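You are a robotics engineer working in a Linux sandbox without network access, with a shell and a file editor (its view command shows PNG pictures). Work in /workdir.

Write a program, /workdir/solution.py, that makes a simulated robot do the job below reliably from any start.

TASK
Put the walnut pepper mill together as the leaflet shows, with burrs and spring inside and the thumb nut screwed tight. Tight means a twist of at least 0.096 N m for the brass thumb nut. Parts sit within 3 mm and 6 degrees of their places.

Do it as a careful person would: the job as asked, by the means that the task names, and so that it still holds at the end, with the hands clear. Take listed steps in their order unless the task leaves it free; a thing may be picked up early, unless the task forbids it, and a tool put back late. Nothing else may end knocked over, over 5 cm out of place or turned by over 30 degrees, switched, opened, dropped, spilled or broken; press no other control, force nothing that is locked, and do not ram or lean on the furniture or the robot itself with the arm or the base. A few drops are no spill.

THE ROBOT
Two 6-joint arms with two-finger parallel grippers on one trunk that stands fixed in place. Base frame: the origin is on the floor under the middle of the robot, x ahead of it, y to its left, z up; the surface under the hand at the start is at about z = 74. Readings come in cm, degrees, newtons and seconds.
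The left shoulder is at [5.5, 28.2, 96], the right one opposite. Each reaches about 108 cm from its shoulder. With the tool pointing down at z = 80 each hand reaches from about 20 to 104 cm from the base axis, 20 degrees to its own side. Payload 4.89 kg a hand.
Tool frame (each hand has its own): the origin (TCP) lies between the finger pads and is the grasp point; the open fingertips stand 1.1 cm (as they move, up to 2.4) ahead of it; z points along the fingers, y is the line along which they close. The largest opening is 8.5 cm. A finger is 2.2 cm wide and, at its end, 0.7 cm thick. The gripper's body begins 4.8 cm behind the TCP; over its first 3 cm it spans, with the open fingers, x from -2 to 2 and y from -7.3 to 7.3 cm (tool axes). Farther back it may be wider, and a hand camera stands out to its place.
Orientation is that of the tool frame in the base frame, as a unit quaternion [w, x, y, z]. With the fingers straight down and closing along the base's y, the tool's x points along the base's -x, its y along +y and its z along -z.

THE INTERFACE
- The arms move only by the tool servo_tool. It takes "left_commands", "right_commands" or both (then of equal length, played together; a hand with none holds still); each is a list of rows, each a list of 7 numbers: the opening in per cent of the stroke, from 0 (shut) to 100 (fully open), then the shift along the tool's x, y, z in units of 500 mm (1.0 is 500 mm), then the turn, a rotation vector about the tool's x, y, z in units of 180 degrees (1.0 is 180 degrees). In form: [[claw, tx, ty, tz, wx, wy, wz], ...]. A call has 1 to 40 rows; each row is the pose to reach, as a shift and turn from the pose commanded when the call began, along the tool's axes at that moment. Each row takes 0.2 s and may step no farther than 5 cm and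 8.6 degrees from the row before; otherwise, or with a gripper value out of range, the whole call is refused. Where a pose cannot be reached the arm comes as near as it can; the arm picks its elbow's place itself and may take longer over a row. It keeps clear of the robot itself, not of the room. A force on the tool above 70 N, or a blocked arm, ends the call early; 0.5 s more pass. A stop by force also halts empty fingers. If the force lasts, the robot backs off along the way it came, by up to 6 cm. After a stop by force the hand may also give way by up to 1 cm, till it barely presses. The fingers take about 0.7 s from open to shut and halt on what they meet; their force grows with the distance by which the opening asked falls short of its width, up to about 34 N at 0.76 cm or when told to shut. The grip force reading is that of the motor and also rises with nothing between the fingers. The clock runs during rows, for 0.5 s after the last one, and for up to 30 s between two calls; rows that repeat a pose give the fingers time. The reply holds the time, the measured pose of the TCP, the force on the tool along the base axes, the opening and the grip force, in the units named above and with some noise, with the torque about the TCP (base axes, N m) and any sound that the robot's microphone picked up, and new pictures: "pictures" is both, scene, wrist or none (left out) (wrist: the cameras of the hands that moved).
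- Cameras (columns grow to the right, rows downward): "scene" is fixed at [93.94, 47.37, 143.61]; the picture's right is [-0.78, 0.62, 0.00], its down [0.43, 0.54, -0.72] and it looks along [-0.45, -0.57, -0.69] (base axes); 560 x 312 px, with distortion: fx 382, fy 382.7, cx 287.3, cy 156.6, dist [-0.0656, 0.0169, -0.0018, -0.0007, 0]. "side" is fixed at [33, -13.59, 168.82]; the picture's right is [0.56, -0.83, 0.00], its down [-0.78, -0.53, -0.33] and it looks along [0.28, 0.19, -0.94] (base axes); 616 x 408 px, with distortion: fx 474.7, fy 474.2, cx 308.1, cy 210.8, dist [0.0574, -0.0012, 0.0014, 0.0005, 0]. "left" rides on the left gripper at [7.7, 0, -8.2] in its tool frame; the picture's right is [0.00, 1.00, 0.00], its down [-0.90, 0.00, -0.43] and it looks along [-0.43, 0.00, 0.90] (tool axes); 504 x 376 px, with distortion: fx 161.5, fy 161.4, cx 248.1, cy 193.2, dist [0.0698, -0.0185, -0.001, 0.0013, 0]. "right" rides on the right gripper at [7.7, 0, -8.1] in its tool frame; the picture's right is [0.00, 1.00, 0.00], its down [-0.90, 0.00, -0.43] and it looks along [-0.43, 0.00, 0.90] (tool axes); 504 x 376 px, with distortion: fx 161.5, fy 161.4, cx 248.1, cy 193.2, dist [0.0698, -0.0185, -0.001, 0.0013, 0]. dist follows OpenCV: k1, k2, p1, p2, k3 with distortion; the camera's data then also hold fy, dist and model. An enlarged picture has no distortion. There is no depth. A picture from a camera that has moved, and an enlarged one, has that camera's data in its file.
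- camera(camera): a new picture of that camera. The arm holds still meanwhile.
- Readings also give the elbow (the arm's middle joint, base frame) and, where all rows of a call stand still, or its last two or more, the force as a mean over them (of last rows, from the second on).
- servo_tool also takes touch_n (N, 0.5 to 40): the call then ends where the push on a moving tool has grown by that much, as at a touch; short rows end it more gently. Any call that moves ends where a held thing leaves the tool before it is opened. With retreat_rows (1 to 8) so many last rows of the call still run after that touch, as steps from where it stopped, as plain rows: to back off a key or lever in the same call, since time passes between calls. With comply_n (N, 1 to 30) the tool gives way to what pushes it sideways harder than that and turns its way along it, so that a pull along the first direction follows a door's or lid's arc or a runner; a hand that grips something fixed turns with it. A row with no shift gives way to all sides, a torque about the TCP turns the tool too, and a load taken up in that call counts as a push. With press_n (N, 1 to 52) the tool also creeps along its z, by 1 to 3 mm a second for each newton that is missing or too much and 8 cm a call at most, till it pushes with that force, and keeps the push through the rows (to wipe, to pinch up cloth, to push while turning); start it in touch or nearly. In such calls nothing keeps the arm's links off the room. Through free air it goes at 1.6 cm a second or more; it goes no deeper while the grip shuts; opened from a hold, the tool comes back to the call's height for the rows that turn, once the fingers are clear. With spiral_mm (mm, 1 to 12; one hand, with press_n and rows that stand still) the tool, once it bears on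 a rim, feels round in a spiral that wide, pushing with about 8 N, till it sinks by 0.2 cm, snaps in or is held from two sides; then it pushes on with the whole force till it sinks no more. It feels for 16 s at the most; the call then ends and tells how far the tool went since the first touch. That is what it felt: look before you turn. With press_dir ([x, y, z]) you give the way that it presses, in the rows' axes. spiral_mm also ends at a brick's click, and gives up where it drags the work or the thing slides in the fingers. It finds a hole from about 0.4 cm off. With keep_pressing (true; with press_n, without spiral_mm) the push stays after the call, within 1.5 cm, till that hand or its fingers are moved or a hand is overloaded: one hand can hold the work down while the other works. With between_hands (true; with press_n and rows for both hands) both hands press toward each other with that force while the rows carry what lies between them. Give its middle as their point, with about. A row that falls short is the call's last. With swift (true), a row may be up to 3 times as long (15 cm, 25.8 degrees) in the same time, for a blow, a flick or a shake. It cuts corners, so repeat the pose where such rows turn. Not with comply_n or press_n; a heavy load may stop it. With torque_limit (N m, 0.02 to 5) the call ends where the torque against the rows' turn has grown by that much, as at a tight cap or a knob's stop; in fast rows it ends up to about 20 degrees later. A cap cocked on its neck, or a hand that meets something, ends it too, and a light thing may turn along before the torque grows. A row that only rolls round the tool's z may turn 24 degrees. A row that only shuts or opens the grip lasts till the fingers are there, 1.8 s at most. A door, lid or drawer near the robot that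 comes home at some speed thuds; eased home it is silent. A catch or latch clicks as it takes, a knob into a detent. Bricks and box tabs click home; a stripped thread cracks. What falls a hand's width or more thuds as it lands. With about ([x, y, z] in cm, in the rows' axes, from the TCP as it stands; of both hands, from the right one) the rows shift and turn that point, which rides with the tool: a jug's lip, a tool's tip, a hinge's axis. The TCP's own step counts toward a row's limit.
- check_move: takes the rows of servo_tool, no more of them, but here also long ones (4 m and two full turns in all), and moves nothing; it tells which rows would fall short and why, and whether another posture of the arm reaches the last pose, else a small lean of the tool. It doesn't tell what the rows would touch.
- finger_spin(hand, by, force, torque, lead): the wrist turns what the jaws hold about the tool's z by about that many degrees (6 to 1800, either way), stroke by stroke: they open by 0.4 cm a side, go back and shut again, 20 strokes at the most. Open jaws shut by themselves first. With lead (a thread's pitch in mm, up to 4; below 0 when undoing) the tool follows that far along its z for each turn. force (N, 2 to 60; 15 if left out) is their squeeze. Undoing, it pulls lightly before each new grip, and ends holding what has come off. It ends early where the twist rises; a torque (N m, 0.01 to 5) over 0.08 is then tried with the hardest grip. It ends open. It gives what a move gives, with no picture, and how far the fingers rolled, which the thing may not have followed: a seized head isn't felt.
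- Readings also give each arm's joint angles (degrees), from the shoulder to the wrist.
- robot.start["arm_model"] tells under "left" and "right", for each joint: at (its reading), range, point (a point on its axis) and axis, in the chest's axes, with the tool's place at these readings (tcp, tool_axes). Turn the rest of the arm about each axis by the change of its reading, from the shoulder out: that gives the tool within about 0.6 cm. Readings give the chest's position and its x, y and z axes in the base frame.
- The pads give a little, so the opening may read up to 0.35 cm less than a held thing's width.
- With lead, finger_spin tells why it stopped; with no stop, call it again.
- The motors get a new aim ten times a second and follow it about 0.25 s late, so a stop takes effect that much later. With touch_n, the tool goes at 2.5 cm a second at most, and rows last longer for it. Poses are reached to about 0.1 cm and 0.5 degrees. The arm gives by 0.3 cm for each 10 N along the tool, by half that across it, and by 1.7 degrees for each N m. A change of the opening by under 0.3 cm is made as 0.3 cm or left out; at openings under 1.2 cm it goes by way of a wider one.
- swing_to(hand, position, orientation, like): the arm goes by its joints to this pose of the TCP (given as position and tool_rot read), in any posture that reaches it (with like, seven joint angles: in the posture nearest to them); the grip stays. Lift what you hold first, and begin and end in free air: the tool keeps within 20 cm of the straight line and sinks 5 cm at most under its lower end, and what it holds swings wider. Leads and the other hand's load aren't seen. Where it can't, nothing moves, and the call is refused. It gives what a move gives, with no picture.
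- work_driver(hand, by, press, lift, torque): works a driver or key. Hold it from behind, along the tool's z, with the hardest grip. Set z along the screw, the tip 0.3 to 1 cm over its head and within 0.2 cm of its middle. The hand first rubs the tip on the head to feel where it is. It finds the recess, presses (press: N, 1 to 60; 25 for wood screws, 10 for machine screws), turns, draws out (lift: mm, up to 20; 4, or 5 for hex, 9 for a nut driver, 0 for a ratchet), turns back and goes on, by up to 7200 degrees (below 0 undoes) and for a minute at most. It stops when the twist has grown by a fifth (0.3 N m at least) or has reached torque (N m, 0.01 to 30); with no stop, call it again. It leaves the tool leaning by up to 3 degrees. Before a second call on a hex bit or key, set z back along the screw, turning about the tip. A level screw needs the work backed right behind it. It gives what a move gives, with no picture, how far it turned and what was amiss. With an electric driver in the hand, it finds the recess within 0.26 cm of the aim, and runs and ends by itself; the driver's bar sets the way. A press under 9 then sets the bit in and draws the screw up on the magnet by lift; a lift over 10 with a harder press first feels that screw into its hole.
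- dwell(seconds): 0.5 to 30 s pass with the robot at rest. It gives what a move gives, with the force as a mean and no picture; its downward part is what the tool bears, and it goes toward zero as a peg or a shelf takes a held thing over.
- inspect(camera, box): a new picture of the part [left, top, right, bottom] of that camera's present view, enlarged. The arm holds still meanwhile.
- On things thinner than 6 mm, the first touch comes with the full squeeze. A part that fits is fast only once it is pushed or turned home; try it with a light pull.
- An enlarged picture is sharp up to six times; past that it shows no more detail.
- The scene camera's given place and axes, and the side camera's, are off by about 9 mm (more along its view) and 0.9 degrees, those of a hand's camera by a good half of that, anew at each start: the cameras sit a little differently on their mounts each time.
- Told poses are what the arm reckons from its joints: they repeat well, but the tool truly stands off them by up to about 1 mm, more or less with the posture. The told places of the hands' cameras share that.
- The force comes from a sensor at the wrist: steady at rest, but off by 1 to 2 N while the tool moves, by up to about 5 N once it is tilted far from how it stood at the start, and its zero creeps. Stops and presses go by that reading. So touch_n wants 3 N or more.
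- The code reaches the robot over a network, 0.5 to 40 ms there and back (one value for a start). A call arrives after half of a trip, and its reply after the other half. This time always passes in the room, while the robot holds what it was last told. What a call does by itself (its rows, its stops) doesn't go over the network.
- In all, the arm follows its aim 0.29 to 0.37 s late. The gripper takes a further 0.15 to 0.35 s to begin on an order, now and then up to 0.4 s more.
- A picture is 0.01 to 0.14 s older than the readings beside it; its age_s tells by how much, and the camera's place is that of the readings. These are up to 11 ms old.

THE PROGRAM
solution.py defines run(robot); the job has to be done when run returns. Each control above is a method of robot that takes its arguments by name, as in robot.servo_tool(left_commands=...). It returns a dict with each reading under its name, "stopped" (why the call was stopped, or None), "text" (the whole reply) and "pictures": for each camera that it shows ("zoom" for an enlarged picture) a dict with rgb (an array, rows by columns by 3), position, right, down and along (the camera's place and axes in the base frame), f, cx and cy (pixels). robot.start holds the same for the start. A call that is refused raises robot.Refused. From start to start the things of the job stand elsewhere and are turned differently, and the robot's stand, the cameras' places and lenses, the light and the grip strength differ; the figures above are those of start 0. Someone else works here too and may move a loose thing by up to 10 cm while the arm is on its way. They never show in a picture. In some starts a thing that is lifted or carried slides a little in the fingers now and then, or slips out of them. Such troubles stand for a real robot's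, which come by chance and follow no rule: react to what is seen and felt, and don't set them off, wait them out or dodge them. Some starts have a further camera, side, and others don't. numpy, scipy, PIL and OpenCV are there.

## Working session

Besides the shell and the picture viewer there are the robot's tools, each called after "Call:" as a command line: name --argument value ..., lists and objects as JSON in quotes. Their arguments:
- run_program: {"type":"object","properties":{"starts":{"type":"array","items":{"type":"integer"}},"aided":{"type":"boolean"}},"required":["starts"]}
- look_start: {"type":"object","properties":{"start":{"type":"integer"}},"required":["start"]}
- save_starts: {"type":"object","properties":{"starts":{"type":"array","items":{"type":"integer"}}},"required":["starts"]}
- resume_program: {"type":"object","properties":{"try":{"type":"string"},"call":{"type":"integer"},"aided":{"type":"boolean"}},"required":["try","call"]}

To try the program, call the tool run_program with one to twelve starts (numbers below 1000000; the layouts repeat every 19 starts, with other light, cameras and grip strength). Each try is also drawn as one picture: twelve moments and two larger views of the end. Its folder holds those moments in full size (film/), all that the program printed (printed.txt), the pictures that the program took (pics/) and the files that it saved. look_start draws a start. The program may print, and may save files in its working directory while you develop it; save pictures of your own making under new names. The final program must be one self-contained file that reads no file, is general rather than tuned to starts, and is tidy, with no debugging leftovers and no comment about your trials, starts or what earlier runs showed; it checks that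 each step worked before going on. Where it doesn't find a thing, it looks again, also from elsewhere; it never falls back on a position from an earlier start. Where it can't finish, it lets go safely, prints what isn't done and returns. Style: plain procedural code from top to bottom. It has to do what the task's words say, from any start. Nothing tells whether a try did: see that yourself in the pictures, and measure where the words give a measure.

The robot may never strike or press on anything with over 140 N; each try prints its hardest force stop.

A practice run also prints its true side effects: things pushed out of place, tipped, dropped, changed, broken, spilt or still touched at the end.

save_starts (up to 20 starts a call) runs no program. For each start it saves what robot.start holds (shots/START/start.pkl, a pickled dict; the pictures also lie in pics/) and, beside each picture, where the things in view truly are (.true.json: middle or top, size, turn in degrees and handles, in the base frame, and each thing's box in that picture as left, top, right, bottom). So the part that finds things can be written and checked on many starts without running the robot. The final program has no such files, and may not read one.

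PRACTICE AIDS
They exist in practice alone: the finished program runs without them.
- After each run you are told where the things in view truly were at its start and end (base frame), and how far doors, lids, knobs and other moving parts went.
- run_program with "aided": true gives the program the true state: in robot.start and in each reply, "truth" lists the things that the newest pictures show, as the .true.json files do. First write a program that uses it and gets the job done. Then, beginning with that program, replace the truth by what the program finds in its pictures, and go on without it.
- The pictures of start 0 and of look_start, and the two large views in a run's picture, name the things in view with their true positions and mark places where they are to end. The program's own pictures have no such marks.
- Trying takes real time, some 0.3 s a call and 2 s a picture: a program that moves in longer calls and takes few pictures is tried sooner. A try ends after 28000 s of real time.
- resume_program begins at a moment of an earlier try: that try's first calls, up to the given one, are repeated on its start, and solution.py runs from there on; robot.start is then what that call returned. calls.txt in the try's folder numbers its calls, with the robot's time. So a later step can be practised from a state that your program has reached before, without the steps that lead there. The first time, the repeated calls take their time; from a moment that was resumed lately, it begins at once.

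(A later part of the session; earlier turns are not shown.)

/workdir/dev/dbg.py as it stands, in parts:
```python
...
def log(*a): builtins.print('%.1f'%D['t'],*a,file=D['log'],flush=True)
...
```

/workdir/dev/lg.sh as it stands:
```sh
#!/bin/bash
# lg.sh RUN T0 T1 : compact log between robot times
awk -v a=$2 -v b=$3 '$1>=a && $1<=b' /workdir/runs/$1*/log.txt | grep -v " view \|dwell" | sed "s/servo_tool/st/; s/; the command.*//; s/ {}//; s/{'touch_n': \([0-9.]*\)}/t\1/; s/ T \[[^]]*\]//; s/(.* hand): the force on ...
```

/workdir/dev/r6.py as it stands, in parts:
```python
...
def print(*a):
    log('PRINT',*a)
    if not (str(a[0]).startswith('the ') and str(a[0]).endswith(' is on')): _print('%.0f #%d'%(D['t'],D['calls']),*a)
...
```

```bash
cd /workdir/dev; cat > t62.py <<'EOF'
import pickle,glob,sys,re
d=glob.glob('/workdir/runs/%s*'%sys.argv[1])[0]
last=None
for f in sorted(glob.glob(d+'/ck_*.pkl'),key=lambda f:int(f.split('_')[-1][:-4])):
    c,t=pickle.load(open(f,'rb'))
    import numpy as np
    m=c['parts'].get('mill')
    print(f.split('/')[-1],'est %.1f'%np.degrees(np.arctan2(m[1,0],m[0,0])),[(n,t[n]['yaw']) for n in('foot','cone','crank')],t['foot']['centre'])
for f in sorted(glob.glob(d+'/v*.pkl')):
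    t=pickle.load(open(f,'rb'))['truth']
    s=[(n,t[n]['yaw']) for n in('foot','cone','crank') if n in t]
    if s!=last: print(f.split('/')[-1],s)
    last=s
EOF
python t62.py 036_start214; grep "fit \['mill'\]\|rest mill" ../runs/036_start214/log.txt | cut -c1-120; sed -n 79,170p p4_look.py
```

```text
ck_cone_35.pkl est 46.3 [('foot', 138.0), ('cone', -144.0), ('crank', -163.0)] [73.9, 13.2, 82.6]
ck_cone_54.pkl est -170.1 [('foot', -81.0), ('cone', -144.0), ('crank', -163.0)] [62.8, 2.2, 82.6]
ck_cone_83.pkl est -170.1 [('foot', -81.0), ('cone', -137.0), ('crank', -163.0)] [62.8, 2.2, 82.6]
ck_ring_113.pkl est -168.1 [('foot', -78.0), ('cone', 12.0), ('crank', -163.0)] [62.7, 2.2, 82.6]
ck_ring_180.pkl est -168.2 [('foot', -78.0), ('cone', 12.0), ('crank', -163.0)] [62.7, 2.2, 82.6]
ck_ring_201.pkl est -168.2 [('foot', -78.0), ('cone', 12.0), ('crank', -163.0)] [62.7, 2.2, 82.6]
ck_ring_218.pkl est -168.2 [('foot', -78.0), ('cone', 12.0), ('crank', -163.0)] [62.7, 2.2, 82.6]
ck_spring_250.pkl est -167.8 [('foot', -78.0), ('cone', 12.0), ('crank', -163.0)] [62.7, 2.2, 82.6]
ck_barrel_279.pkl est -167.4 [('foot', -78.0), ('cone', 12.0), ('crank', -163.0)] [62.7, 2.2, 82.6]
ck_disc_311.pkl est -166.2 [('foot', -78.0), ('cone', 12.0), ('crank', -163.0)] [62.7, 2.2, 82.6]
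ck_head_343.pkl est -167.3 [('foot', -78.0), ('cone', 12.0), ('crank', -163.0)] [62.7, 2.2, 82.6]
ck_crank_375.pkl est -167.2 [('foot', -78.0), ('cone', 12.0), ('crank', -163.0)] [62.7, 2.2, 82.6]
ck_crank_410.pkl est -167.2 [('foot', -78.0), ('cone', 12.0), ('crank', -89.0)] [62.7, 2.2, 82.6]
ck_crank_436.pkl est -167.2 [('foot', -78.0), ('cone', 12.0), ('crank', -89.0)] [62.7, 2.2, 82.6]
ck_crank_462.pkl est -167.2 [('foot', -78.0), ('cone', 12.0), ('crank', -89.0)] [62.7, 2.2, 82.6]
ck_crank_495.pkl est -167.2 [('foot', -78.0), ('cone', 12.0), ('crank', 161.0)] [62.7, 2.2, 82.6]
ck_nut_526.pkl est 101.8 [('foot', -78.0), ('cone', 12.0), ('crank', 102.0)] [62.7, 2.2, 82.6]
ck_nut_543.pkl est 101.8 [('foot', -78.0), ('cone', 12.0), ('crank', 102.0)] [62.7, 2.2, 82.6]
ck_nut_561.pkl est 101.8 [('foot', -78.0), ('cone', 12.0), ('crank', 102.0)] [62.7, 2.2, 82.6]
v001.pkl [('foot', 138.0), ('cone', -144.0), ('crank', -163.0)]
v028.pkl [('foot', -81.0), ('cone', -144.0), ('crank', -163.0)]
v029.pkl [('foot', -81.0), ('cone', -137.0), ('crank', -163.0)]
v047.pkl [('foot', -81.0), ('cone', 11.0), ('crank', -163.0)]
v050.pkl [('foot', -78.0), ('cone', 12.0), ('crank', -163.0)]
v153.pkl [('foot', -78.0), ('cone', 12.0), ('crank', -162.0)]
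v154.pkl [('foot', -78.0), ('cone', 12.0), ('crank', -89.0)]
v198.pkl [('foot', -78.0), ('cone', 12.0), ('crank', -88.0)]
v211.pkl [('foot', -78.0), ('cone', 12.0), ('crank', 161.0)]
v213.pkl [('foot', -78.0), ('cone', 12.0), ('crank', 162.0)]
v214.pkl [('foot', -78.0), ('cone', 12.0), ('crank', 103.0)]
v217.pkl [('foot', -78.0), ('cone', 12.0), ('crank', 102.0)]
v231.pkl [('foot', -87.0), ('cone', 3.0), ('crank', 102.0)]
120.2    rest mill [25] 0.65 [73.95 13.26 75.18] z [-0. -0.  1.] yaw 46.6
128.6    rest mill [25, 26] 0.62 [73.94 13.26 75.16] z [-0. -0.  1.] yaw 47.2
137.4    fit ['mill'] [27] 0.62 [-1.38 -0.02  2.38] z [ 0.7   0.   -0.71] yaw 39.2
137.4    fit ['mill'] [27] 0.62 [-1.24 -0.02  2.26] z [ 0.7   0.   -0.71] yaw 39.7
191.8    fit ['mill'] [30, 31] 0.63 [62.83  2.08 75.04] z [0. 0. 1.] yaw -170.7
290.7    fit ['mill'] [47, 48] 0.61 [62.76  2.2  75.02] z [-0. -0.  1.] yaw -169.1
322.3    fit ['mill'] [50, 51] 0.64 [62.63  2.21 74.97] z [ 0. -0.  1.] yaw -167.5
355.0    fit ['mill'] [55, 56] 0.52 [62.65  2.22 75.11] z [ 0. -0.  1.] yaw -168.1
566.0    fit ['mill'] [94, 95] 0.57 [62.63  2.22 75.08] z [ 0. -0.  1.] yaw -167.7
714.6    fit ['mill'] [114, 115] 0.53 [62.66  2.22 75.06] z [ 0. -0.  1.] yaw -168.0
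743.1    fit ['mill'] [117, 118] 0.48 [62.59  2.23 75.01] z [0.01 0.   1.  ] yaw -167.4
768.6    fit ['mill'] [122, 123] 0.53 [62.64  2.22 75.09] z [ 0. -0.  1.] yaw -167.6
794.6    fit ['mill'] [125, 126] 0.52 [62.64  2.21 75.07] z [0. 0. 1.] yaw -168.2
824.5    fit ['mill'] [130, 131] 0.56 [62.68  2.13 75.11] z [-0.  0.  1.] yaw -167.1
852.9    fit ['mill'] [133, 134] 0.19 [62.75  2.16 75.02] z [-0.  0.  1.] yaw -165.5
886.8    fit ['mill'] [138, 139] 0.49 [62.66  2.17 75.13] z [0. 0. 1.] yaw -166.4
911.6    fit ['mill'] [141, 142] 0.33 [62.66  2.25 75.12] z [ 0. -0.  1.] yaw -166.8
940.5    fit ['mill'] [146, 147] 0.48 [62.65  2.27 75.13] z [ 0. -0.  1.] yaw -167.3
965.9    fit ['mill'] [149, 150] 0.34 [62.66  2.23 75.12] z [0. 0. 1.] yaw -167.8
1022.4    fit ['mill'] [154, 155] 0.52 [62.69  2.32 75.1 ] z [ 0.   -0.01  1.  ] yaw -167.6
1445.2    fit ['mill'] [214, 215] 0.48 [62.7   2.25 75.23] z [ 0. -0.  1.] yaw -167.0
1472.9    fit ['mill'] [217, 218] 0.45 [62.69  2.18 75.11] z [0. 0. 1.] yaw 102.9
1630.8    fit ['mill'] [228, 229] 0.42 [62.73  2.13 75.22] z [0.01 0.   1.  ] yaw 103.2
1852.3    fit ['mill'] [231, 232] 0.46 [62.67  2.14 75.21] z [-0. -0.  1.] yaw 102.0
def stands_by_mill(cell, hand, tool, spread):
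    """Shifts of a tool pose that show the shaft from either side: (how wide apart they are, from 0 to 2; poses)."""
    arm = cell["arms"][hand]
    eye, tip = (tool @ arm["lens"])[:3, 3], place(cell["parts"]["mill"], SHAFT_TOP * UP)
    ahead, side = unit(tool[:3, 0] * [1, 1, 0]), unit(tool[:3, 1] * [1, 1, 0])
    forward = -0.28 if tool[2, 0] > 0.25 else 0.28
    things = obstacles(cell, hand)
    apart, stands = 0, []
    for sign in (1, -1):
        for scale, ahead_scale in ((1, 1), (1, 0), (0.6, 0.6), (0.6, -1), (0.3, 0.3), (0, -1)):
            offset = (eye[2] - tip[2]) * (ahead_scale * forward * ahead + scale * sign * spread * side)
            stand = shifted(tool, (tip + offset - eye) * [1, 1, 0])
            if room_at(cell, hand, stand, arm["width"], things, True) > 0.4:
                apart += 0.4 + 0.4 * scale + 0.2 * ahead_scale
                stands.append(stand)
                break
    return apart, stands


def views_of_mill(cell, hand, choices, spread, points):
    """Look from either side of the shaft with one of these {key: (worth, tool pose)}; gives the key and the views."""
    arm, views = cell["arms"][hand], []
    found = {key: stands_by_mill(cell, hand, tool, spread) for key, (_, tool) in choices.items()}
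    key = max(choices, key=lambda each: choices[each][0] + 1.5 * found[each][0])
    for stand in sorted(found[key][1], key=lambda pose: np.linalg.norm(pose[:3, 3] - arm["pose"][:3, 3])):
        travel(cell, hand, stand)
        views.append(look(cell, hand, points, 1.0))
        views[-1]["blocks"] += [(inverse(pose), half) for pose, half, _ in load_boxes(arm, arm["pose"])]
    if not views:
        raise Trouble("there is no room to look at the mill")
    return key, views


def fit_mill(cell, views):
    """Measure the place and turn of the mill as far as it is built."""
    model, expected = MODELS["mill"], at_rest(cell, "mill", cell["parts"]["mill"])
    pose, share = settle([(model, view) for view in views], [expected], lattice([0.9, 0.9, 0], 0.07), 0.07,
                         [0.3, 0.3, 0.05, 0.2, 0.2, 1])
    if share < 0.3:
        raise lose(cell, "mill", expected[:3, 3])
    shaft = make_model(model["solids"][2:4], 0.1, model["solids"][:2] + model["solids"][4:])
    pairs = [(shaft, view) for view in views]
    loose = [0.08, 0.08, 0.03, 0.1, 0.1, 1 if cell["done"] else 6]
    turns = (0,) if cell["done"] else np.arange(-40, 50, 10)
    fits = [refine(pairs, start, loose, (3, 2, 2, 1.5, 1.5)) for start in spins(pose, turns)]
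    pose = refine(pairs, max(fits, key=lambda fit: np.divide(*support(pairs, fit))), loose, (2, 1.5, 1.5))
    cell["parts"]["mill"] = frame(pose[:3, 3], turn([0, 0, heading_of(pose[:3, 0])]))


def fit_on_shaft(cell, name, views):
    """Fit a part at its seat or higher on the shaft; gives its pose, or None if what it would hide shows as well."""
    mill, built = cell["parts"]["mill"], MODELS["mill"]
    model = make_model(raised(SOLIDS[name], SEAT[name]), around=built["solids"])
    pairs, loose = [(model, view) for view in views], [0.15, 0.15, 0.2, 2, 2, 5]
    starts = spins(mill, dict(cone=range(0, 36, 6), crank=range(0, 360, 10)).get(name, (0,)))
    if name == "crank":
        starts += [start @ turned(np.eye(4), [0, 8, 0], (2.0, 0, SEAT[name])) for start in starts]
    way_up = max(SHAFT_TOP - SEAT[name], 1) / 2
    near = settle(pairs, starts, lattice([0.4, 0.4, 0.15], 0.07), 0.07, loose)
    wide = settle(pairs, starts, lattice([0.25, 0.25, way_up], 0.07) + way_up * UP, 0.07, loose)
    pose, share = wide if wide[1] > near[1] + 0.1 else near
    mill = settle([(built, view) for view in views], [mill], lattice([0.4, 0.4, 0], 0.07), 0.07,
                  [0.15, 0.15, 0.1, 0.5, 0.5, 2])[0]
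    covered = dict(built, solids=built["solids"] + raised(SOLIDS[name], SEAT[name] + pose[2, 3] - mill[2, 3]))
    showing, to_hide = np.subtract(*(support([(each, view) for view in views], mill) for each in (built, covered)))
    doubt = showing / to_hide if to_hide > 1 else 0.2
    if share > max(doubt + (0.18 if len(views) > 1 else 0.26), 0.33) and support(pairs, pose)[1] > 2 * WIDTH[name]:
        return pose @ frame(SEAT[name] * UP)
    return None


def find_on_shaft(cell, hand, name):
    """Look from both sides for a part on the shaft; gives its height over its seat, or None if it isn't there."""
    mill, skin = cell["parts"]["mill"], MODELS[name]["skin"]
    set_jaws(cell, hand, 1.5)
    choices = {heading: (0, frame(place(mill, (SHAFT_TOP + 6) * UP), tool_rot(heading))) for heading in (180, 110, 250)}
    choices["as it is"] = 0.5, cell["arms"][hand]["aim"]
    _, views = views_of_mill(cell, hand, choices, 0.5, place(mill, np.r_[skin, skin + 2 * UP] + SEAT[name] * UP))
    pose = fit_on_shaft(cell, name, views)
    if pose is None:
        return None
    cell["parts"][name] = pose
    return pose[2, 3] - mill[2, 3] - SEAT[name]
```

```bash
cd /workdir/dev; ./lg.sh 036_start214 1560 1860 200 | head -90; python - <<'EOF'
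import pickle,glob
for v in (228,229,230,231,232):
    t=pickle.load(open('/workdir/runs/036_start214/v%d.pkl'%v,'rb'))['truth']
    print(v,[(n,t[n]['yaw'],t[n]['tilt']) for n in t])
EOF
sed -n 176,225p p6_handle.py
```

```text
1562.9 #557 st right 25 [ 59.39 -15.33  95.4 ] F [-1.6, 2.0, -0.1] w 2.01 j7 29.6  
1570.2 #558 st right 18 t10 [ 59.41 -15.35  79.04] F [-1.1, 1.8, 0.1] w 2.01 j7 29.6  
1574.2 #559 st right 17 t3.5 [ 59.4  -15.34  77.54] F [-1.1, 1.8, 0.3] w 2.01 j7 29.5  
1575.7 #560 st right 3 [ 59.4  -15.34  77.54] F [-1.0, 1.7, 0.0] w 3.2 j7 29.5  
1578.9 #561 st right 13 [ 59.42 -15.34  95.38] F [-0.9, 1.8, -0.7] w 3.2 j7 29.5  
1578.9 == shift ['nut'] -> None
1578.9 checkpoint nut 561
1578.9 == stands_well [] -> True
1583.8 #562 st right 14 [ 60.68 -15.77  95.38] F [0.1, 0.7, -0.2] w 3.6 j7 -4.1  
1585.0 #563 st right 2 t10 [ 60.74 -15.85  94.39] F [0.5, 0.5, -0.1] w 3.6 j7 -4.1  
1585.0    rest nut [225] 0.87 [ 60.8  -15.86  75.2 ] z [-0. -0.  1.] yaw -118.3
1587.1 #565 st right 1 [ 60.82 -15.79  94.39] F [0.3, 0.2, 0.2] w 3.6 j7 -4.1  
1593.1 #566 st right 15 t10 [ 60.78 -15.79  81.38] F [0.0, 0.7, 0.5] w 3.6 j7 -4.1  
1593.1    rest nut [225, 226] 0.78 [ 60.79 -15.87  75.2 ] z [-0.01 -0.    1.  ] yaw -117.9
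1595.6 #568 st right 3 [ 60.78 -15.8   80.36] F [0.9, 0.2, 0.3] w 3.6 j7 -4.1  
1597.5 #569 st right 7 t6 [ 60.72 -15.81  77.88] F [0.1, 0.3, 0.3] w 3.6 j7 -4.1  
1599.3 #570 st right 3 [ 60.77 -15.89  77.88] F [-0.7, 0.6, 0.3] w 1.97 j7 -4.7  
1600.9 #571 st right 5 [ 60.77 -15.85  80.35] F [0.3, -0.7, -0.7] w 1.97 j7 -4.6  
1600.9    fit ['nut'] [227] 0.50 [-0.06 -0.01  2.72] z [ 0.01  0.   -1.  ] yaw -45.8
1600.9    fit ['nut'] [227] 0.58 [-0.16 -0.03  2.83] z [ 0.04  0.02 -1.  ] yaw -43.8
1603.9 #573 st right 10 [ 60.76 -15.79  94.7 ] F [-0.1, 0.3, -1.1] w 1.97 j7 -4.6  
1606.7 #574 st right 11 [ 45.99 -45.99 105.15] F [0.6, 0.8, -0.9] w 1.97 j7 -25.4  
1610.5 #575 st left 16 [67.08  9.8  94.44] F [0.5, 2.2, 2.2] w 8.53 j7 41.0  
1617.8 #576 st left 18 t10 [67.18  9.8  78.22] F [0.4, 1.8, 2.1] w 8.53 j7 41.0  
1622.0 #577 st left 18 t6 [63.21  2.89 77.4 ] F [0.2, 1.9, 2.3] w 8.53 j7 48.3  
1623.6 #578 st left 3 [63.21  2.89 77.4 ] F [0.4, 1.7, 2.1] w 6.26 j7 48.3  
1625.1 #579 st left 3 [63.2   2.9  77.41] F [0.5, 1.8, 2.1] w 5.61 j7 48.2  
1629.3 #580 st right 16 [69.3   0.77 94.72] F [0.4, 0.2, 0.5] w 1.97 j7 -17.2  
1630.8 #582 st right 4 [62.18  8.81 94.64] F [0.2, 0.2, -0.4] w 1.97 j7 -9.2  
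1630.8    fit ['mill'] [228, 229] 0.42 [62.73  2.13 75.22] z [0.01 0.   1.  ] yaw 103.2
1630.8    fit ['nut'] [230] 0.44 [-0.08 -0.    2.69] z [ 0.02  0.   -1.  ] yaw -46.1
1630.8    fit ['nut'] [230] 0.50 [-0.05  0.02  2.61] z [ 0.05 -0.01 -1.  ] yaw -46.5
1633.2 #585 st right 2 [62.68  2.15 94.7 ] F [0.1, 1.5, -0.3] w 1.97 j7 -15.1  
1634.4 #586 st right 3 [62.59  2.18 93.11] F [0.2, 0.6, -0.2] w 1.97 j7 -15.0  
1635.6 #587 st right 3 [62.63  2.1  93.08] F [-0.3, 1.0, 0.0] w 1.97 j7 -15.1  
1638.5 #588 st right 18 t4 [62.7   2.12 92.26] F [-0.1, 0.4, -0.2] w 1.97 j7 -15.1 stopped in row 12 TOUCH
1638.5 == lower ['right', 13.549999999999999, 0.1] -> 14.354795717608056
1641.3 #589 st right 11 [62.69  2.17 92.25] F [-0.8, 0.6, 2.8] w 1.97 j7 44.5  
1642.9 #590 st right 5 [62.69  2.14 92.29] F [0.2, 1.6, -7.8] w 1.97 j7 44.3  
1643.9 #591 st right 2 [62.7   2.17 92.25] F [-0.8, 1.5, -2.2] w 1.97 j7 44.4  
1643.9 == bites ['right'] -> True
1643.9 == thread ['right'] -> True
1645.5 #592 st right 3 [62.7   2.17 92.25] F [-0.5, 0.9, -0.4] w 3.03 j7 44.4  
1647.4 #593 st right 7 [62.66  2.15 92.51] F [0.2, 0.8, -0.5] w 3.03 j7 0.1  
1648.4 #594 st right 2 [62.68  2.1  91.84] F [-0.2, 0.6, 0.4] w 3.03 j7 0.4  
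1688.3 #595 finger_spin right 0 {'hand': 'right', 'by': 600, 'force': 20, 'torque': 0.1824, 'lead': np.float64(0.8)} [62.75  2.14 91.87] F [-0.5, 0.9, -0.4] w 2.92 j7 60.2  fingers rolled: 600.0 | str
1689.5 #596 st right 3 [62.75  2.14 91.87] F [-0.6, 0.8, -0.5] w 2.92 j7 60.2  
1691.9 #597 st right 9 [62.75  2.15 92.  ] F [-0.4, 0.7, 0.0] w 2.92 j7 0.2  
1692.9 #598 st right 2 [62.64  2.13 91.79] F [0.3, 1.2, 0.1] w 2.92 j7 0.1  
1692.9 == spin_nut ['right'] -> False
1732.7 #599 finger_spin right 0 {'hand': 'right', 'by': 600, 'force': 20, 'torque': 0.1824, 'lead': np.float64(0.8)} [62.76  2.17 91.69] F [-0.2, 0.2, 0.5] w 2.96 j7 60.5  fingers rolled: 600.0 | stro
1733.9 #600 st right 3 [62.76  2.17 91.7 ] F [-0.1, 0.2, 0.2] w 2.96 j7 60.5  
1736.3 #601 st right 9 [62.77  2.14 91.85] F [-0.4, 0.2, -0.5] w 2.96 j7 -0.3  
1737.3 #602 st right 2 [62.77  2.14 91.85] F [-0.4, 0.7, -0.6] w 2.96 j7 -0.1  
1737.3 == spin_nut ['right'] -> False
1777.2 #603 finger_spin right 0 {'hand': 'right', 'by': 600, 'force': 20, 'torque': 0.1824, 'lead': np.float64(0.8)} [62.71  2.22 91.7 ] F [-0.7, 1.1, 0.1] w 3.09 j7 60.2  fingers rolled: 600.0 | stro
1778.4 #604 st right 3 [62.71  2.22 91.69] F [-0.6, 1.1, 0.3] w 3.09 j7 60.2  
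1780.7 #605 st right 9 [62.7   2.21 91.91] F [-1.1, 0.7, -0.2] w 3.09 j7 0.1  
1781.7 #606 st right 2 [62.74  2.2  91.82] F [-1.1, 0.6, 0.1] w 3.09 j7 0.1  
1781.7 == spin_nut ['right'] -> False
1809.2 #607 finger_spin right 0 {'hand': 'right', 'by': 600, 'force': 20, 'torque': 0.1824, 'lead': np.float64(0.8)} [62.7   2.16 91.79] F [-0.2, -0.1, -0.3] w 2.92 j7 80.4 the twist at the wrist rose
1810.3 #608 st right 3 [62.71  2.16 91.8 ] F [-0.2, 0.3, -0.4] w 2.92 j7 80.4  
1813.3 #609 st right 12 [62.67  2.15 92.05] F [-0.5, 0.8, -0.3] w 2.92 j7 0.1  
1814.3 #610 st right 2 [62.66  2.16 91.88] F [-0.4, 0.8, -0.4] w 2.92 j7 -0.1  
1814.3 == spin_nut ['right'] -> True
1822.1 #617 st right 3 [62.68  2.15 91.8 ] F [0.7, 0.2, 0.8] w 1.97 j7 -0.1  
1823.1 #618 st right 2 [62.67  2.14 91.8 ] F [0.3, 0.0, 0.1] w 1.97 j7 1.1  
1827.7 #622 st right 3 [62.68  2.14 91.8 ] F [-0.3, 0.6, -0.1] w 2.96 j7 1.7  
1827.7 == prove_twist ['right'] -> 0.19833333333333333
1827.7 PRINT the nut stands a twist of 0.20 N m
1829.3 #623 st right 3 [62.68  2.14 91.8 ] F [0.1, 0.5, 0.1] w 4.15 j7 1.7  
1830.5 #624 st right 3 [62.67  2.13 94.41] F [-0.2, 0.1, -0.7] w 4.15 j7 1.7  
1834.1 #625 st right 15 [ 45.78 -46.   105.2 ] F [-0.7, 1.3, -0.2] w 4.15 j7 -25.2  
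1835.7 #626 st left 3 [63.18  2.92 77.41] F [0.2, 1.5, 1.7] w 8.47 j7 48.3  
1838.3 #627 st left 10 [67.2   9.77 78.2 ] F [0.1, 1.3, 1.8] w 8.47 j7 41.1  
1841.1 #628 st left 11 [67.24  9.9  94.44] F [0.2, 1.3, 1.5] w 8.47 j7 41.1  
1844.8 #629 st left 16 [ 46.22  46.2  105.01] F [0.0, 0.3, -0.2] w 8.47 j7 -25.6  
1846.4 #630 st right 3 [ 45.8  -45.93 105.13] F [-0.4, 0.7, -0.7] w 1.43 j7 -25.0  
1849.5 #631 st right 12 [ 63.87  -9.9  105.2 ] F [-0.5, 0.1, 0.0] w 1.43 j7 17.6  
1852.3 #633 st right 7 [ 63.91  13.82 105.27] F [-0.3, 0.5, -0.5] w 1.43 j7 34.6  
1852.3    fit [] [231, 232] 0.62 [62.86  2.23 75.21] z [-0.01 -0.01  1.  ] yaw 103.1
1852.3    fit [] [231, 232] 0.62 [62.87  2.23 75.21] z [-0.01 -0.01  1.  ] yaw 103.1
1852.3    fit ['mill'] [231, 232] 0.46 [62.67  2.14 75.21] z [-0. -0.  1.] yaw 102.0
1852.3 == find_on_shaft ['right', 'nut'] -> -0.004425895369982058
1852.3 PRINT the nut is on
1859.4 #635 st right 18 [ 45.87 -46.02 105.19] F [0.1, 1.0, -0.2] w 1.43 j7 -25.1  
1859.4 PRINT the mill is put together
228 [('foot', -78.0, 0), ('cone', 12.0, 0), ('ring', 60.0, 0), ('spring', 168.0, 0), ('barrel', 0.0, 0), ('disc', 46.0, 0), ('head', -88.0, 0), ('crank', 102.0, 9), ('nut', 27.0, 1), ('board', -90.0, 0)]
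229 [('foot', -78.0, 0), ('cone', 12.0, 0), ('ring', 60.0, 0), ('spring', 168.0, 0), ('barrel', 0.0, 0), ('disc', 46.0, 0), ('head', -88.0, 0), ('crank', 102.0, 9), ('nut', 23.0, 1), ('board', -90.0, 0)]
230 [('foot', -78.0, 0), ('cone', 12.0, 0), ('ring', 60.0, 0), ('spring', 168.0, 0), ('barrel', 0.0, 0), ('disc', 46.0, 0), ('head', -88.0, 0), ('crank', 102.0, 9), ('nut', 23.0, 1), ('board', -90.0, 0)]
231 [('foot', -87.0, 0), ('cone', 3.0, 0), ('ring', 50.0, 0), ('spring', 159.0, 0), ('barrel', 0.0, 0), ('disc', 45.0, 0), ('head', -89.0, 0), ('crank', 102.0, 1), ('nut', 15.0, 0), ('board', -90.0, 0)]
232 [('foot', -87.0, 0), ('cone', 3.0, 0), ('ring', 50.0, 0), ('spring', 159.0, 0), ('barrel', 0.0, 0), ('disc', 45.0, 0), ('head', -89.0, 0), ('crank', 102.0, 1), ('nut', 15.0, 0), ('board', -90.0, 0)]


def stand_off(tool, distance):
    return shifted(tool, -distance * unit(tool[:3, 2] * [1, 1, 0]) + 0.1 * distance * UP)


def holds(cell, hand):
    """(worth, tool pose) for each way to steady the foot from a hand's own side while the other turns the nut."""
    mill, turner = at_rest(cell, "mill", cell["parts"]["mill"]), OTHER[hand]
    above = [frame(place(mill, z * UP), tool_rot(heading)) for z in (16.4, 21) for heading in range(0, 360, 45)]
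    stances = [posture(cell["arms"][turner], tool) for tool in above]
    if stances.count(None) > 4 or not seat_ratings(cell, turner, "nut", upright_grip("nut", 0, 0), (0, 120, 240)):
        return
    boxes = [box for tool in above for box in gripper_boxes(tool, 3)[10:]]
    column = points_on(boxes + link_boxes(next(filter(None, stances))["joints"]))
    things = obstacles(cell, hand, other_arm=False)
    for heading in np.arange(70, 131, 5) * -cell["arms"][hand]["side"]:
        tool = frame(mill[:3, 3]) @ inverse(upright_grip("mill", heading, 60))
        worth = rate(cell, hand, stand_off(tool, 8), STROKE, things)
        room = min(room_at(cell, hand, stand_off(tool, distance), STROKE, things) for distance in (0, 3))
        if worth is not None and room > 0.15:
            boxes = gripper_boxes(tool, STROKE)[11:12] + link_boxes(posture(cell["arms"][hand], tool)["joints"])
            apart = clearance(cell, boxes, (column, np.full(len(column), 0.5)))
            if apart > 0.3:
                yield worth + room + apart, tool


def crank_headings(cell):
    """The ways in which the crank may point so that a hand can still steady the mill for the nut."""
    headings = []
    for mill in spins(cell["parts"]["mill"], (0,) if "crank" in cell["done"] else (0, 90, 180, 270)):
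        built = {name: mill @ frame(SEAT[name] * UP) for name in ("barrel", "head", "crank")}
        if any(any(holds(dict(cell, parts=dict(built, mill=mill)), hand)) for hand in HANDS):
            headings.append(heading_of(mill[:3, 0]))
    return headings
```

View /workdir/runs/036_start214/film.png

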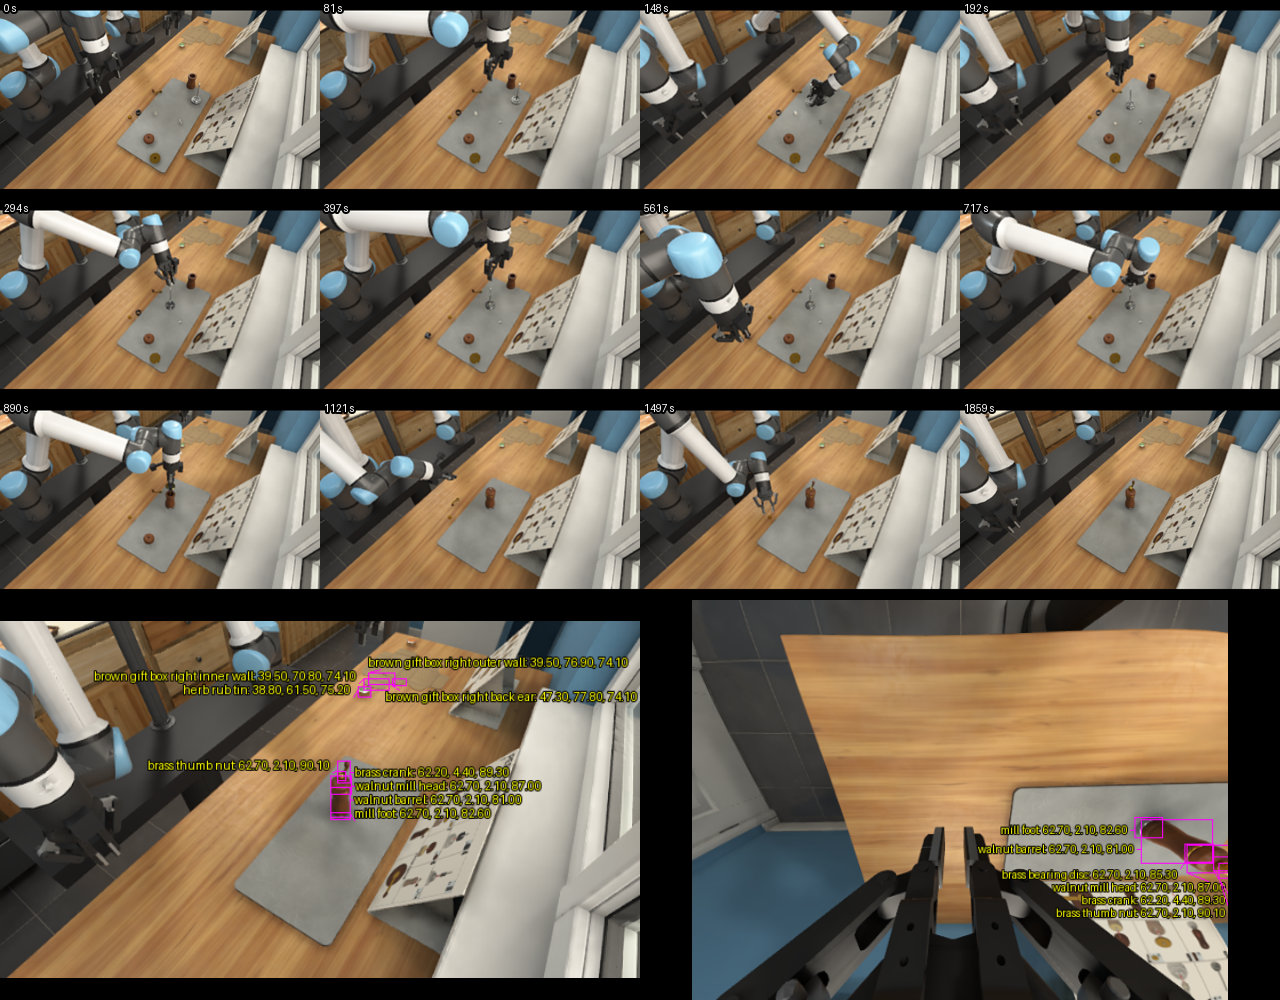

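```bash
cd /workdir/dev; cat > t63.py <<'EOF'
import pickle,glob,sys,re,os
import numpy as np
w=lambda v,p=360:(v+p/2)%p-p/2
for d in sorted(glob.glob('/workdir/runs/0[23]*')):
    if not os.path.exists(d+'/log.txt'): continue
    L=open(d+'/log.txt').read().split('\n')
    if not any('the nut is on' in l for l in L): continue
    vs=sorted(glob.glob(d+'/v*.pkl'))
    if len(vs)<4: continue
    a,b=[pickle.load(open(v,'rb'))['truth'] for v in (vs[-3],vs[-1])]
    if 'barrel' not in a: continue
    k=max(i for i,l in enumerate(L) if 'finger_spin' in l)
    turner=L[k].split()[3]; holder='left' if turner=='right' else 'right'
    k=min(i for i,l in enumerate(L) if 'finger_spin' in l)
    H=[l for l in L[:k] if 'servo_tool '+holder in l]
    pos=lambda l:np.array(re.search(r'\} \[([^\]]*)\]',l).group(1).split(),float)
    ww=float(re.search(r' w ([0-9.]+)',H[-1]).group(1)); wo=float(re.search(r' w ([0-9.]+)',H[-3]).group(1))
    dv=pos(H[-1])-pos(H[-4]); hd=np.degrees(np.arctan2(dv[1],dv[0]))
    tw=[float(l.split('->')[1]) for l in L if 'prove_twist' in l]
    off=np.array(a['foot']['centre'][:2])-pos(H[-1])[:2]
    print(d[14:],holder[0],'w %.2f/%.2f z %.2f along %.2f'%(ww,wo,pos(H[-1])[2],off@dv[:2]/np.linalg.norm(dv[:2])),'dfoot %3d dbarrel %3d dcrank %3d'%tuple(w(b[n]['yaw']-a[n]['yaw']) for n in('foot','barrel','crank')),'key %3d -> %3d'%tuple(w(t['crank']['yaw']-t['foot']['yaw'],90) for t in(a,b)),'barrel rel %4.0f foot rel %4.0f -> %4.0f'%(w(a['barrel']['yaw']-hd,90),w(a['foot']['yaw']-hd,90),w(b['foot']['yaw']-hd,90)),'tw %.2f'%tw[-1])
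EOF
python t63.py
```

```text
020_start10 r w 5.56/8.52 z 77.15 along 0.95 dfoot   0 dbarrel   1 dcrank  -3 key   0 ->  -3 barrel rel   11 foot rel  -19 ->  -19 tw 0.25
020_start2 r w 5.62/8.53 z 77.45 along 0.77 dfoot   0 dbarrel   0 dcrank  -2 key   2 ->   0 barrel rel   38 foot rel   23 ->   23 tw 0.19
021_start10 r w 5.47/8.52 z 77.23 along 0.76 dfoot   2 dbarrel   1 dcrank   1 key  -1 ->  -2 barrel rel   24 foot rel   -5 ->   -3 tw 0.14
021_start11 l w 5.60/8.52 z 77.26 along 0.98 dfoot  -1 dbarrel  -1 dcrank  -1 key   0 ->   0 barrel rel   -8 foot rel   20 ->   19 tw 0.14
021_start16 r w 5.55/8.52 z 77.31 along 0.79 dfoot  -2 dbarrel   1 dcrank  -3 key   1 ->   0 barrel rel  -29 foot rel  -11 ->  -13 tw 0.14
021_start5 r w 5.50/8.51 z 77.32 along 1.04 dfoot   0 dbarrel   1 dcrank   0 key   0 ->   0 barrel rel  -23 foot rel  -12 ->  -12 tw 0.14
024_start12 l w 5.57/8.53 z 77.32 along 0.75 dfoot  -1 dbarrel   0 dcrank  -1 key  -1 ->  -1 barrel rel   40 foot rel   20 ->   19 tw 0.14
024_start39 l w 5.57/8.51 z 77.27 along 0.88 dfoot  -1 dbarrel   0 dcrank  -1 key   0 ->   0 barrel rel    4 foot rel  -10 ->  -11 tw 0.21
024_start41 l w 5.52/8.48 z 77.47 along 0.81 dfoot   0 dbarrel   0 dcrank  -3 key   0 ->  -3 barrel rel  -39 foot rel  -10 ->  -10 tw 0.20
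024_start42 r w 5.59/8.51 z 77.22 along 1.02 dfoot   1 dbarrel   2 dcrank  -1 key   0 ->  -2 barrel rel   13 foot rel  -20 ->  -19 tw 0.26
024_start44 r w 5.57/8.51 z 77.15 along 0.93 dfoot   2 dbarrel   0 dcrank  -1 key   0 ->  -3 barrel rel   26 foot rel  -39 ->  -37 tw 0.23
025_start18 r w 5.56/8.53 z 77.34 along 0.74 dfoot  -1 dbarrel   0 dcrank  -1 key  -1 ->  -1 barrel rel  -34 foot rel   34 ->   33 tw 0.19
025_start45 l w 5.51/8.53 z 77.34 along 0.99 dfoot   0 dbarrel   1 dcrank   0 key   0 ->   0 barrel rel   38 foot rel   10 ->   10 tw 0.20
025_start46 r w 5.55/8.53 z 77.29 along 0.90 dfoot  -2 dbarrel  -1 dcrank  -1 key  -1 ->   0 barrel rel  -40 foot rel   40 ->   38 tw 0.15
025_start47 l w 5.56/8.48 z 77.25 along 0.81 dfoot  -1 dbarrel   0 dcrank  -2 key   0 ->  -1 barrel rel  -39 foot rel   38 ->   37 tw 0.20
025_start49 l w 5.57/8.51 z 77.25 along 0.70 dfoot  -1 dbarrel   0 dcrank  -3 key   0 ->  -2 barrel rel    7 foot rel   21 ->   20 tw 0.19
025_start51 r w 5.47/8.52 z 77.24 along 0.75 dfoot   1 dbarrel   0 dcrank   0 key   0 ->  -1 barrel rel  -45 foot rel    9 ->   10 tw 0.26
025_start52 l w 5.52/8.53 z 77.30 along 0.59 dfoot   0 dbarrel   0 dcrank  -1 key   0 ->  -1 barrel rel   43 foot rel   10 ->   10 tw 0.19
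025_start53 l w 5.54/8.51 z 77.27 along 0.87 dfoot  -1 dbarrel  -1 dcrank  -1 key   0 ->   0 barrel rel   28 foot rel   39 ->   38 tw 0.21
025_start55 r w 5.51/8.53 z 77.34 along 0.82 dfoot   1 dbarrel  -1 dcrank  -3 key   1 ->  -3 barrel rel   22 foot rel    9 ->   10 tw 0.20
027_start58 l w 5.56/8.52 z 77.39 along 0.95 dfoot  -1 dbarrel   1 dcrank   0 key  -1 ->   0 barrel rel    6 foot rel   -8 ->   -9 tw 0.25
027_start59 r w 5.52/8.51 z 77.27 along 0.76 dfoot   1 dbarrel   0 dcrank   0 key   1 ->   0 barrel rel   43 foot rel   30 ->   31 tw 0.19
027_start60 l w 5.52/8.47 z 77.26 along 0.77 dfoot  -1 dbarrel  -1 dcrank  -3 key   0 ->  -2 barrel rel  -38 foot rel  -11 ->  -12 tw 0.21
027_start61 r w 5.57/8.51 z 77.29 along 0.80 dfoot   1 dbarrel   0 dcrank  -1 key   0 ->  -2 barrel rel   10 foot rel  -19 ->  -18 tw 0.18
027_start63 r w 5.55/8.53 z 77.13 along 0.83 dfoot   0 dbarrel   0 dcrank   1 key  -1 ->   0 barrel rel   30 foot rel  -38 ->  -38 tw 0.24
027_start64 l w 5.52/8.51 z 77.22 along 0.71 dfoot   1 dbarrel   0 dcrank  -3 key   0 ->  -4 barrel rel  -38 foot rel    9 ->   10 tw 0.21
027_start65 r w 5.56/8.50 z 77.39 along 0.92 dfoot  -1 dbarrel   0 dcrank  -2 key   0 ->  -1 barrel rel  -20 foot rel   41 ->   40 tw 0.23
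027_start66 l w 5.55/8.53 z 77.34 along 0.68 dfoot   0 dbarrel   0 dcrank  -2 key   0 ->  -2 barrel rel   10 foot rel   40 ->   40 tw 0.18
027_start81 r w 5.56/8.52 z 77.61 along 0.80 dfoot   0 dbarrel  -1 dcrank  -2 key   0 ->  -2 barrel rel  -11 foot rel   40 ->   40 tw 0.34
028_start100 r w 5.59/8.52 z 77.41 along 1.01 dfoot   0 dbarrel   0 dcrank  -4 key   0 ->  -4 barrel rel   -5 foot rel   44 ->   44 tw 0.17
028_start62 l w 5.57/8.51 z 77.33 along 0.62 dfoot  -2 dbarrel   1 dcrank  -2 key   0 ->   0 barrel rel    2 foot rel  -11 ->  -13 tw 0.18
028_start67 l w 5.56/8.48 z 77.24 along 1.00 dfoot   1 dbarrel  -1 dcrank  -2 key   0 ->  -3 barrel rel   20 foot rel    8 ->    9 tw 0.23
028_start68 r w 5.62/8.46 z 77.40 along 0.79 dfoot   0 dbarrel   2 dcrank   2 key   6 ->   8 barrel rel  -20 foot rel   12 ->   12 tw 0.21
028_start69 l w 5.56/8.52 z 77.38 along 0.83 dfoot   0 dbarrel   0 dcrank  -3 key   0 ->  -3 barrel rel  -39 foot rel   16 ->   16 tw 0.22
028_start71 l w 5.61/8.48 z 77.39 along 0.86 dfoot   0 dbarrel   1 dcrank  -1 key   0 ->  -1 barrel rel   20 foot rel    2 ->    2 tw 0.21
028_start72 l w 5.54/8.53 z 77.24 along 0.83 dfoot   1 dbarrel   1 dcrank   0 key   0 ->  -1 barrel rel   38 foot rel  -42 ->  -41 tw 0.17
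028_start73 l w 5.54/8.46 z 77.32 along 0.89 dfoot   0 dbarrel  -1 dcrank  -2 key   0 ->  -2 barrel rel   21 foot rel   11 ->   11 tw 0.23
028_start74 r w 5.60/8.51 z 77.40 along 0.89 dfoot   0 dbarrel   0 dcrank  -4 key   0 ->  -4 barrel rel  -21 foot rel   23 ->   23 tw 0.20
028_start75 r w 5.51/8.51 z 77.43 along 0.76 dfoot   2 dbarrel   4 dcrank  -2 key   0 ->  -4 barrel rel  -22 foot rel  -36 ->  -34 tw 0.20
028_start76 l w 5.57/8.47 z 77.45 along 0.75 dfoot   4 dbarrel  -1 dcrank   0 key   0 ->  -4 barrel rel   26 foot rel  -15 ->  -11 tw 0.25
029_start119 l w 5.57/8.52 z 77.37 along 0.91 dfoot  -1 dbarrel  -1 dcrank  -3 key   0 ->  -2 barrel rel   10 foot rel   41 ->   40 tw 0.20
029_start77 r w 5.54/8.51 z 77.37 along 0.83 dfoot  -1 dbarrel   1 dcrank  -3 key   1 ->  -1 barrel rel   36 foot rel   37 ->   36 tw 0.20
029_start78 r w 5.52/8.52 z 77.36 along 0.81 dfoot   0 dbarrel   0 dcrank   0 key  -1 ->  -1 barrel rel  -39 foot rel   33 ->   33 tw 0.18
029_start79 l w 5.55/8.53 z 77.33 along 0.89 dfoot  -3 dbarrel  -1 dcrank  -4 key   1 ->   0 barrel rel  -34 foot rel   -8 ->  -11 tw 0.18
029_start80 r w 5.56/8.53 z 77.34 along 0.82 dfoot   0 dbarrel   1 dcrank   1 key  -1 ->   0 barrel rel   11 foot rel  -18 ->  -18 tw 0.26
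029_start83 l w 5.56/8.50 z 77.36 along 1.18 dfoot  -1 dbarrel   1 dcrank  -1 key   0 ->   0 barrel rel  -29 foot rel  -45 ->   44 tw 0.17
029_start84 r w 5.59/8.47 z 77.35 along 0.95 dfoot   0 dbarrel  -1 dcrank  -4 key   0 ->  -4 barrel rel  -34 foot rel  -45 ->  -45 tw 0.17
029_start85 l w 5.59/8.48 z 77.39 along 0.81 dfoot   0 dbarrel   0 dcrank  -1 key   0 ->  -1 barrel rel   26 foot rel   43 ->   43 tw 0.21
029_start86 l w 5.59/8.53 z 77.27 along 0.80 dfoot   0 dbarrel   0 dcrank  -1 key   1 ->   0 barrel rel   38 foot rel  -26 ->  -26 tw 0.20
029_start87 l w 5.61/8.53 z 77.18 along 0.84 dfoot   0 dbarrel   0 dcrank   0 key  -1 ->  -1 barrel rel   12 foot rel   25 ->   25 tw 0.23
029_start89 l w 5.59/8.51 z 77.34 along 0.90 dfoot   1 dbarrel   0 dcrank  -1 key   0 ->  -2 barrel rel   -3 foot rel   26 ->   27 tw 0.20
029_start94 r w 5.55/8.53 z 77.39 along 0.90 dfoot   1 dbarrel   0 dcrank  -3 key   1 ->  -3 barrel rel   36 foot rel   33 ->   34 tw 0.20
033_start83 l w 5.56/8.50 z 77.39 along 0.96 dfoot   2 dbarrel  -1 dcrank  -1 key   0 ->  -3 barrel rel   25 foot rel    8 ->   10 tw 0.18
036_start212 l w 5.56/8.52 z 77.33 along 0.98 dfoot  -4 dbarrel   0 dcrank  -3 key   0 ->   1 barrel rel  -30 foot rel   -9 ->  -13 tw 0.21
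036_start213 r w 5.61/8.53 z 77.40 along 0.83 dfoot   1 dbarrel   1 dcrank  -1 key   0 ->  -2 barrel rel   15 foot rel  -19 ->  -18 tw 0.20
036_start214 l w 5.61/8.53 z 77.41 along 0.86 dfoot  -9 dbarrel   0 dcrank   0 key   0 ->   9 barrel rel   30 foot rel   42 ->   33 tw 0.20
036_start215 r w 5.60/8.48 z 77.40 along 0.89 dfoot   0 dbarrel   0 dcrank   0 key  -1 ->  -1 barrel rel   20 foot rel  -45 ->  -45 tw 0.14
036_start216 l w 5.53/8.50 z 77.29 along 0.89 dfoot   1 dbarrel   1 dcrank  -1 key   0 ->  -2 barrel rel  -19 foot rel    9 ->   10 tw 0.17
036_start217 r w 5.59/8.51 z 77.35 along 0.78 dfoot   0 dbarrel   0 dcrank  -3 key   0 ->  -3 barrel rel  -38 foot rel   45 ->   45 tw 0.19
036_start218 l w 5.61/8.53 z 77.53 along 0.92 dfoot  -1 dbarrel   0 dcrank  -3 key  -1 ->  -3 barrel rel   40 foot rel   44 ->   43 tw 0.23
036_start219 l w 5.57/8.47 z 77.34 along 0.97 dfoot  -4 dbarrel   0 dcrank  -1 key   0 ->   3 barrel rel   30 foot rel   15 ->   11 tw 0.22
036_start220 l w 5.57/8.51 z 77.32 along 0.83 dfoot   1 dbarrel   1 dcrank  -2 key   0 ->  -3 barrel rel   15 foot rel   28 ->   29 tw 0.20
036_start221 l w 5.61/8.51 z 77.46 along 0.81 dfoot   0 dbarrel   0 dcrank   0 key   0 ->   0 barrel rel  -27 foot rel   27 ->   27 tw 0.18
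036_start222 l w 5.56/8.52 z 77.35 along 0.88 dfoot   0 dbarrel   1 dcrank  -2 key   0 ->  -2 barrel rel  -25 foot rel   32 ->   32 tw 0.18
036_start223 l w 5.52/8.53 z 77.27 along 0.89 dfoot  -1 dbarrel  -1 dcrank   0 key  -1 ->   0 barrel rel  -43 foot rel   14 ->   13 tw 0.14
```

```bash
cd /workdir/dev; sed -n 1,75p p6_handle.py; sed -n 1,100p p3_arm.py | sed -n '1,9p;54,86p'
```

```text
# ---------------------------------------------------------------- choosing a grip

def grip_on(name, rot, centre, limits, aside=0.0):
    """A part's pose in the tool frame when a point of it is held near the fingertips.

    rot is the tool's rotation in the part's frame; limits are (direction, distance) pairs in that frame: how far
    the pads may reach from the point.
    """
    tip = fingertip(WIDTH[name]) - PAD_CORNER
    corners = np.array([[x * (1.1 - PAD_CORNER), 0, tip] for x in (-1, 1)])
    point = np.array([-aside, 0, tip - 0.6])
    for direction, distance in limits * 6:
        way = (direction @ rot) * [1, 0, 1]
        over = ((corners - point) @ way).max() + PAD_CORNER * np.linalg.norm(way) - distance
        point = point + max(over, 0) * way / max(way @ way, 0.1)
    return inverse(frame(centre - rot @ point, rot))


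def upright_grip(name, spin, lean, extra=0.0, at=(0, 0, 0)):
    return grip_on(name, tool_rot(spin, lean), at + (LOWEST[name] + extra + 0.5) * UP, [(-UP, 0.5)],
                   0.3 * np.sign(lean) * (abs(lean) < 35))


def back_off(tool, distance):
    """A pose on the way in to a grip: as nearly above it as the open fingers allow."""
    return shifted(tool, distance * unit(UP - tool[2, 1] * tool[:3, 1]))


def strain(arm, tool):
    """How awkward a pose is for an arm, from 0 to about 1."""
    stance = posture(arm, tool)
    return 0.5 * (stance["roll"] / 166) ** 4 + 5 * max(stance["stretch"] - 0.85, 0) + \
        max(-tool[1, 3] * arm["side"], 0) / 60


def rate(cell, hand, tool, width, things, loaded=False, way_in=19):
    """The worth of a pose that is reached from above: its room, less its strain; None where it won't do."""
    arm = cell["arms"][hand]
    room = room_at(cell, hand, tool, width, things) if tool[1, 3] * arm["side"] > -32 else 0
    for height in np.arange(3, way_in + 3, 4):
        if room > 0.15:
            room = min(room, room_at(cell, hand, back_off(tool, height), width, things, loaded))
    return min(room, 1.2) - 0.4 * strain(arm, tool) if room > 0.15 else None


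def pick_ratings(cell, hand, name, grips):
    """(worth, grip, opening) for each grip with which a loose part can be taken."""
    points, weights = obstacles(cell, hand, [name], False)
    own = place(cell["parts"][name], MODELS[name]["skin"])
    things = np.concatenate([points, own]), np.r_[weights, np.full(len(own), 4.0)]
    for held in grips:
        tool, width = cell["parts"][name] @ inverse(held), grip_width(name, held)
        for play, cost in ((1.6, 0), (0.9, 0.3)) if tool[2, 2] < -0.45 else ():
            worth = rate(cell, hand, tool, width + play, things, way_in=3 if on_shaft(cell, name) else 19)
            if worth is not None:
                yield worth - cost, held, width + play


def seat_ratings(cell, hand, name, held, turns):
    """{turn on the shaft: worth} for each turn with which a held part can be brought to its seat."""
    things, mill = obstacles(cell, hand, [name, "mill"], False), cell["parts"]["mill"]
    rated, sweeps = {}, (-KEY_PLAY, KEY_PLAY) if name in KEYED else (-FIRST_TURN,) if name == "nut" else ()
    for spin, pose in zip(turns, spins(mill @ frame((SEAT[name] + 0.3) * UP), turns)):
        if name == "crank" and np.abs(wrap(heading_of(pose[:3, 0]) - np.array(cell["crank_headings"]))).min() > 45:
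            continue
        swept = spins(shifted(pose, (SHOULDER - SEAT[name]) * UP), sweeps)
        if all(room_at(cell, hand, each @ inverse(held), WIDTH[name], things) > 0.15 for each in swept):
            rated[spin] = rate(cell, hand, pose @ inverse(held), WIDTH[name] + 1.2, things,
                               way_in=SHAFT_TOP + 3 - SEAT[name])
    return {spin: worth for spin, worth in rated.items() if worth is not None}


def plan_mount(cell, name, hands=HANDS):
    """The best (hand, grip, opening) that takes a part from where it lies straight to its seat, or None."""
    tilt, plans = angle(cell["parts"][name][:3, 2], UP), []
# ---------------------------------------------------------------- the arms and the room they need

STROKE = 8.5
PAD_CORNER = 0.49
BOARD, BOARD_CORNER = np.array([14.0, 28.0, 1.2]), 2.0
LEAFLET_GAP, LEAFLET_SLOPE, LEAFLET_DEPTH = 1.4, 0.48, 13.0
CORNERS = lattice([1, 1, 1], 1)




def fingertip(width):
    return 1.12 + 1.28 * np.sqrt(max(0.0, 1 - (width / STROKE) ** 2))


def gripper_boxes(tool, width):
    """The gripper as boxes: (pose, half sides, what a cm of room beside it is worth)."""
    tip, inner = fingertip(width), width / 2
    finger = [(0.75, 0, 0.67, -3.75, 0), (1.1, 0, 0.67, -3.75, -0.3), (1.1, 0.67, 1.3, -4.5, -0.7),
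              (1.1, 1.3, 2.6, -5, -3.2), (1.9, 0.2, 7.3 - inner, -4.8 - tip, -4.3)]
    spans = [((-x, side * (inner + y0), tip + z0), (x, side * (inner + y1), tip + z1), 1.0)
             for side in (-1, 1) for x, y0, y1, z0, z1 in finger]
    spans += [((-2, -7.3, -9), (2, 7.3, -4.8), 1.0), ((-3.75, -3.75, -31), (3.75, 3.75, -8.5), 0.7),
              ((-5.4, -1.7, -11.8), (-3, 1.7, -8), 0.7), ((3.7, -2, -12), (7.2, 2, -10.3), 0.7)]
    boxes = [(tool @ frame(np.add(a, b) / 2), np.abs(np.subtract(a, b)) / 2, worth) for a, b, worth in spans]
    return boxes + [(tool @ frame([8.03, 0, -9.68], turn([0, -25.5, 0])), np.array([1.15, 2.3, 1.4]), 0.8)]


def link_boxes(joints):
    boxes = []
    for a, b, radius in zip(joints, joints[1:], (4.6, 5.5, 6.0)):
        half = np.array([radius, radius, np.linalg.norm(b - a) / 2 + radius])
        boxes.append((frame((a + b) / 2, swing(UP, b - a)), half, 0.4))
    return boxes


def points_on(boxes):
    grids = [np.meshgrid(*(np.linspace(-h, h, 2 + int(h / 2)) for h in half)) for _, half, _ in boxes]
    return np.concatenate([place(box[0], np.reshape(grid, (3, -1)).T) for box, grid in zip(boxes, grids)])


def load_boxes(arm, tool):
```

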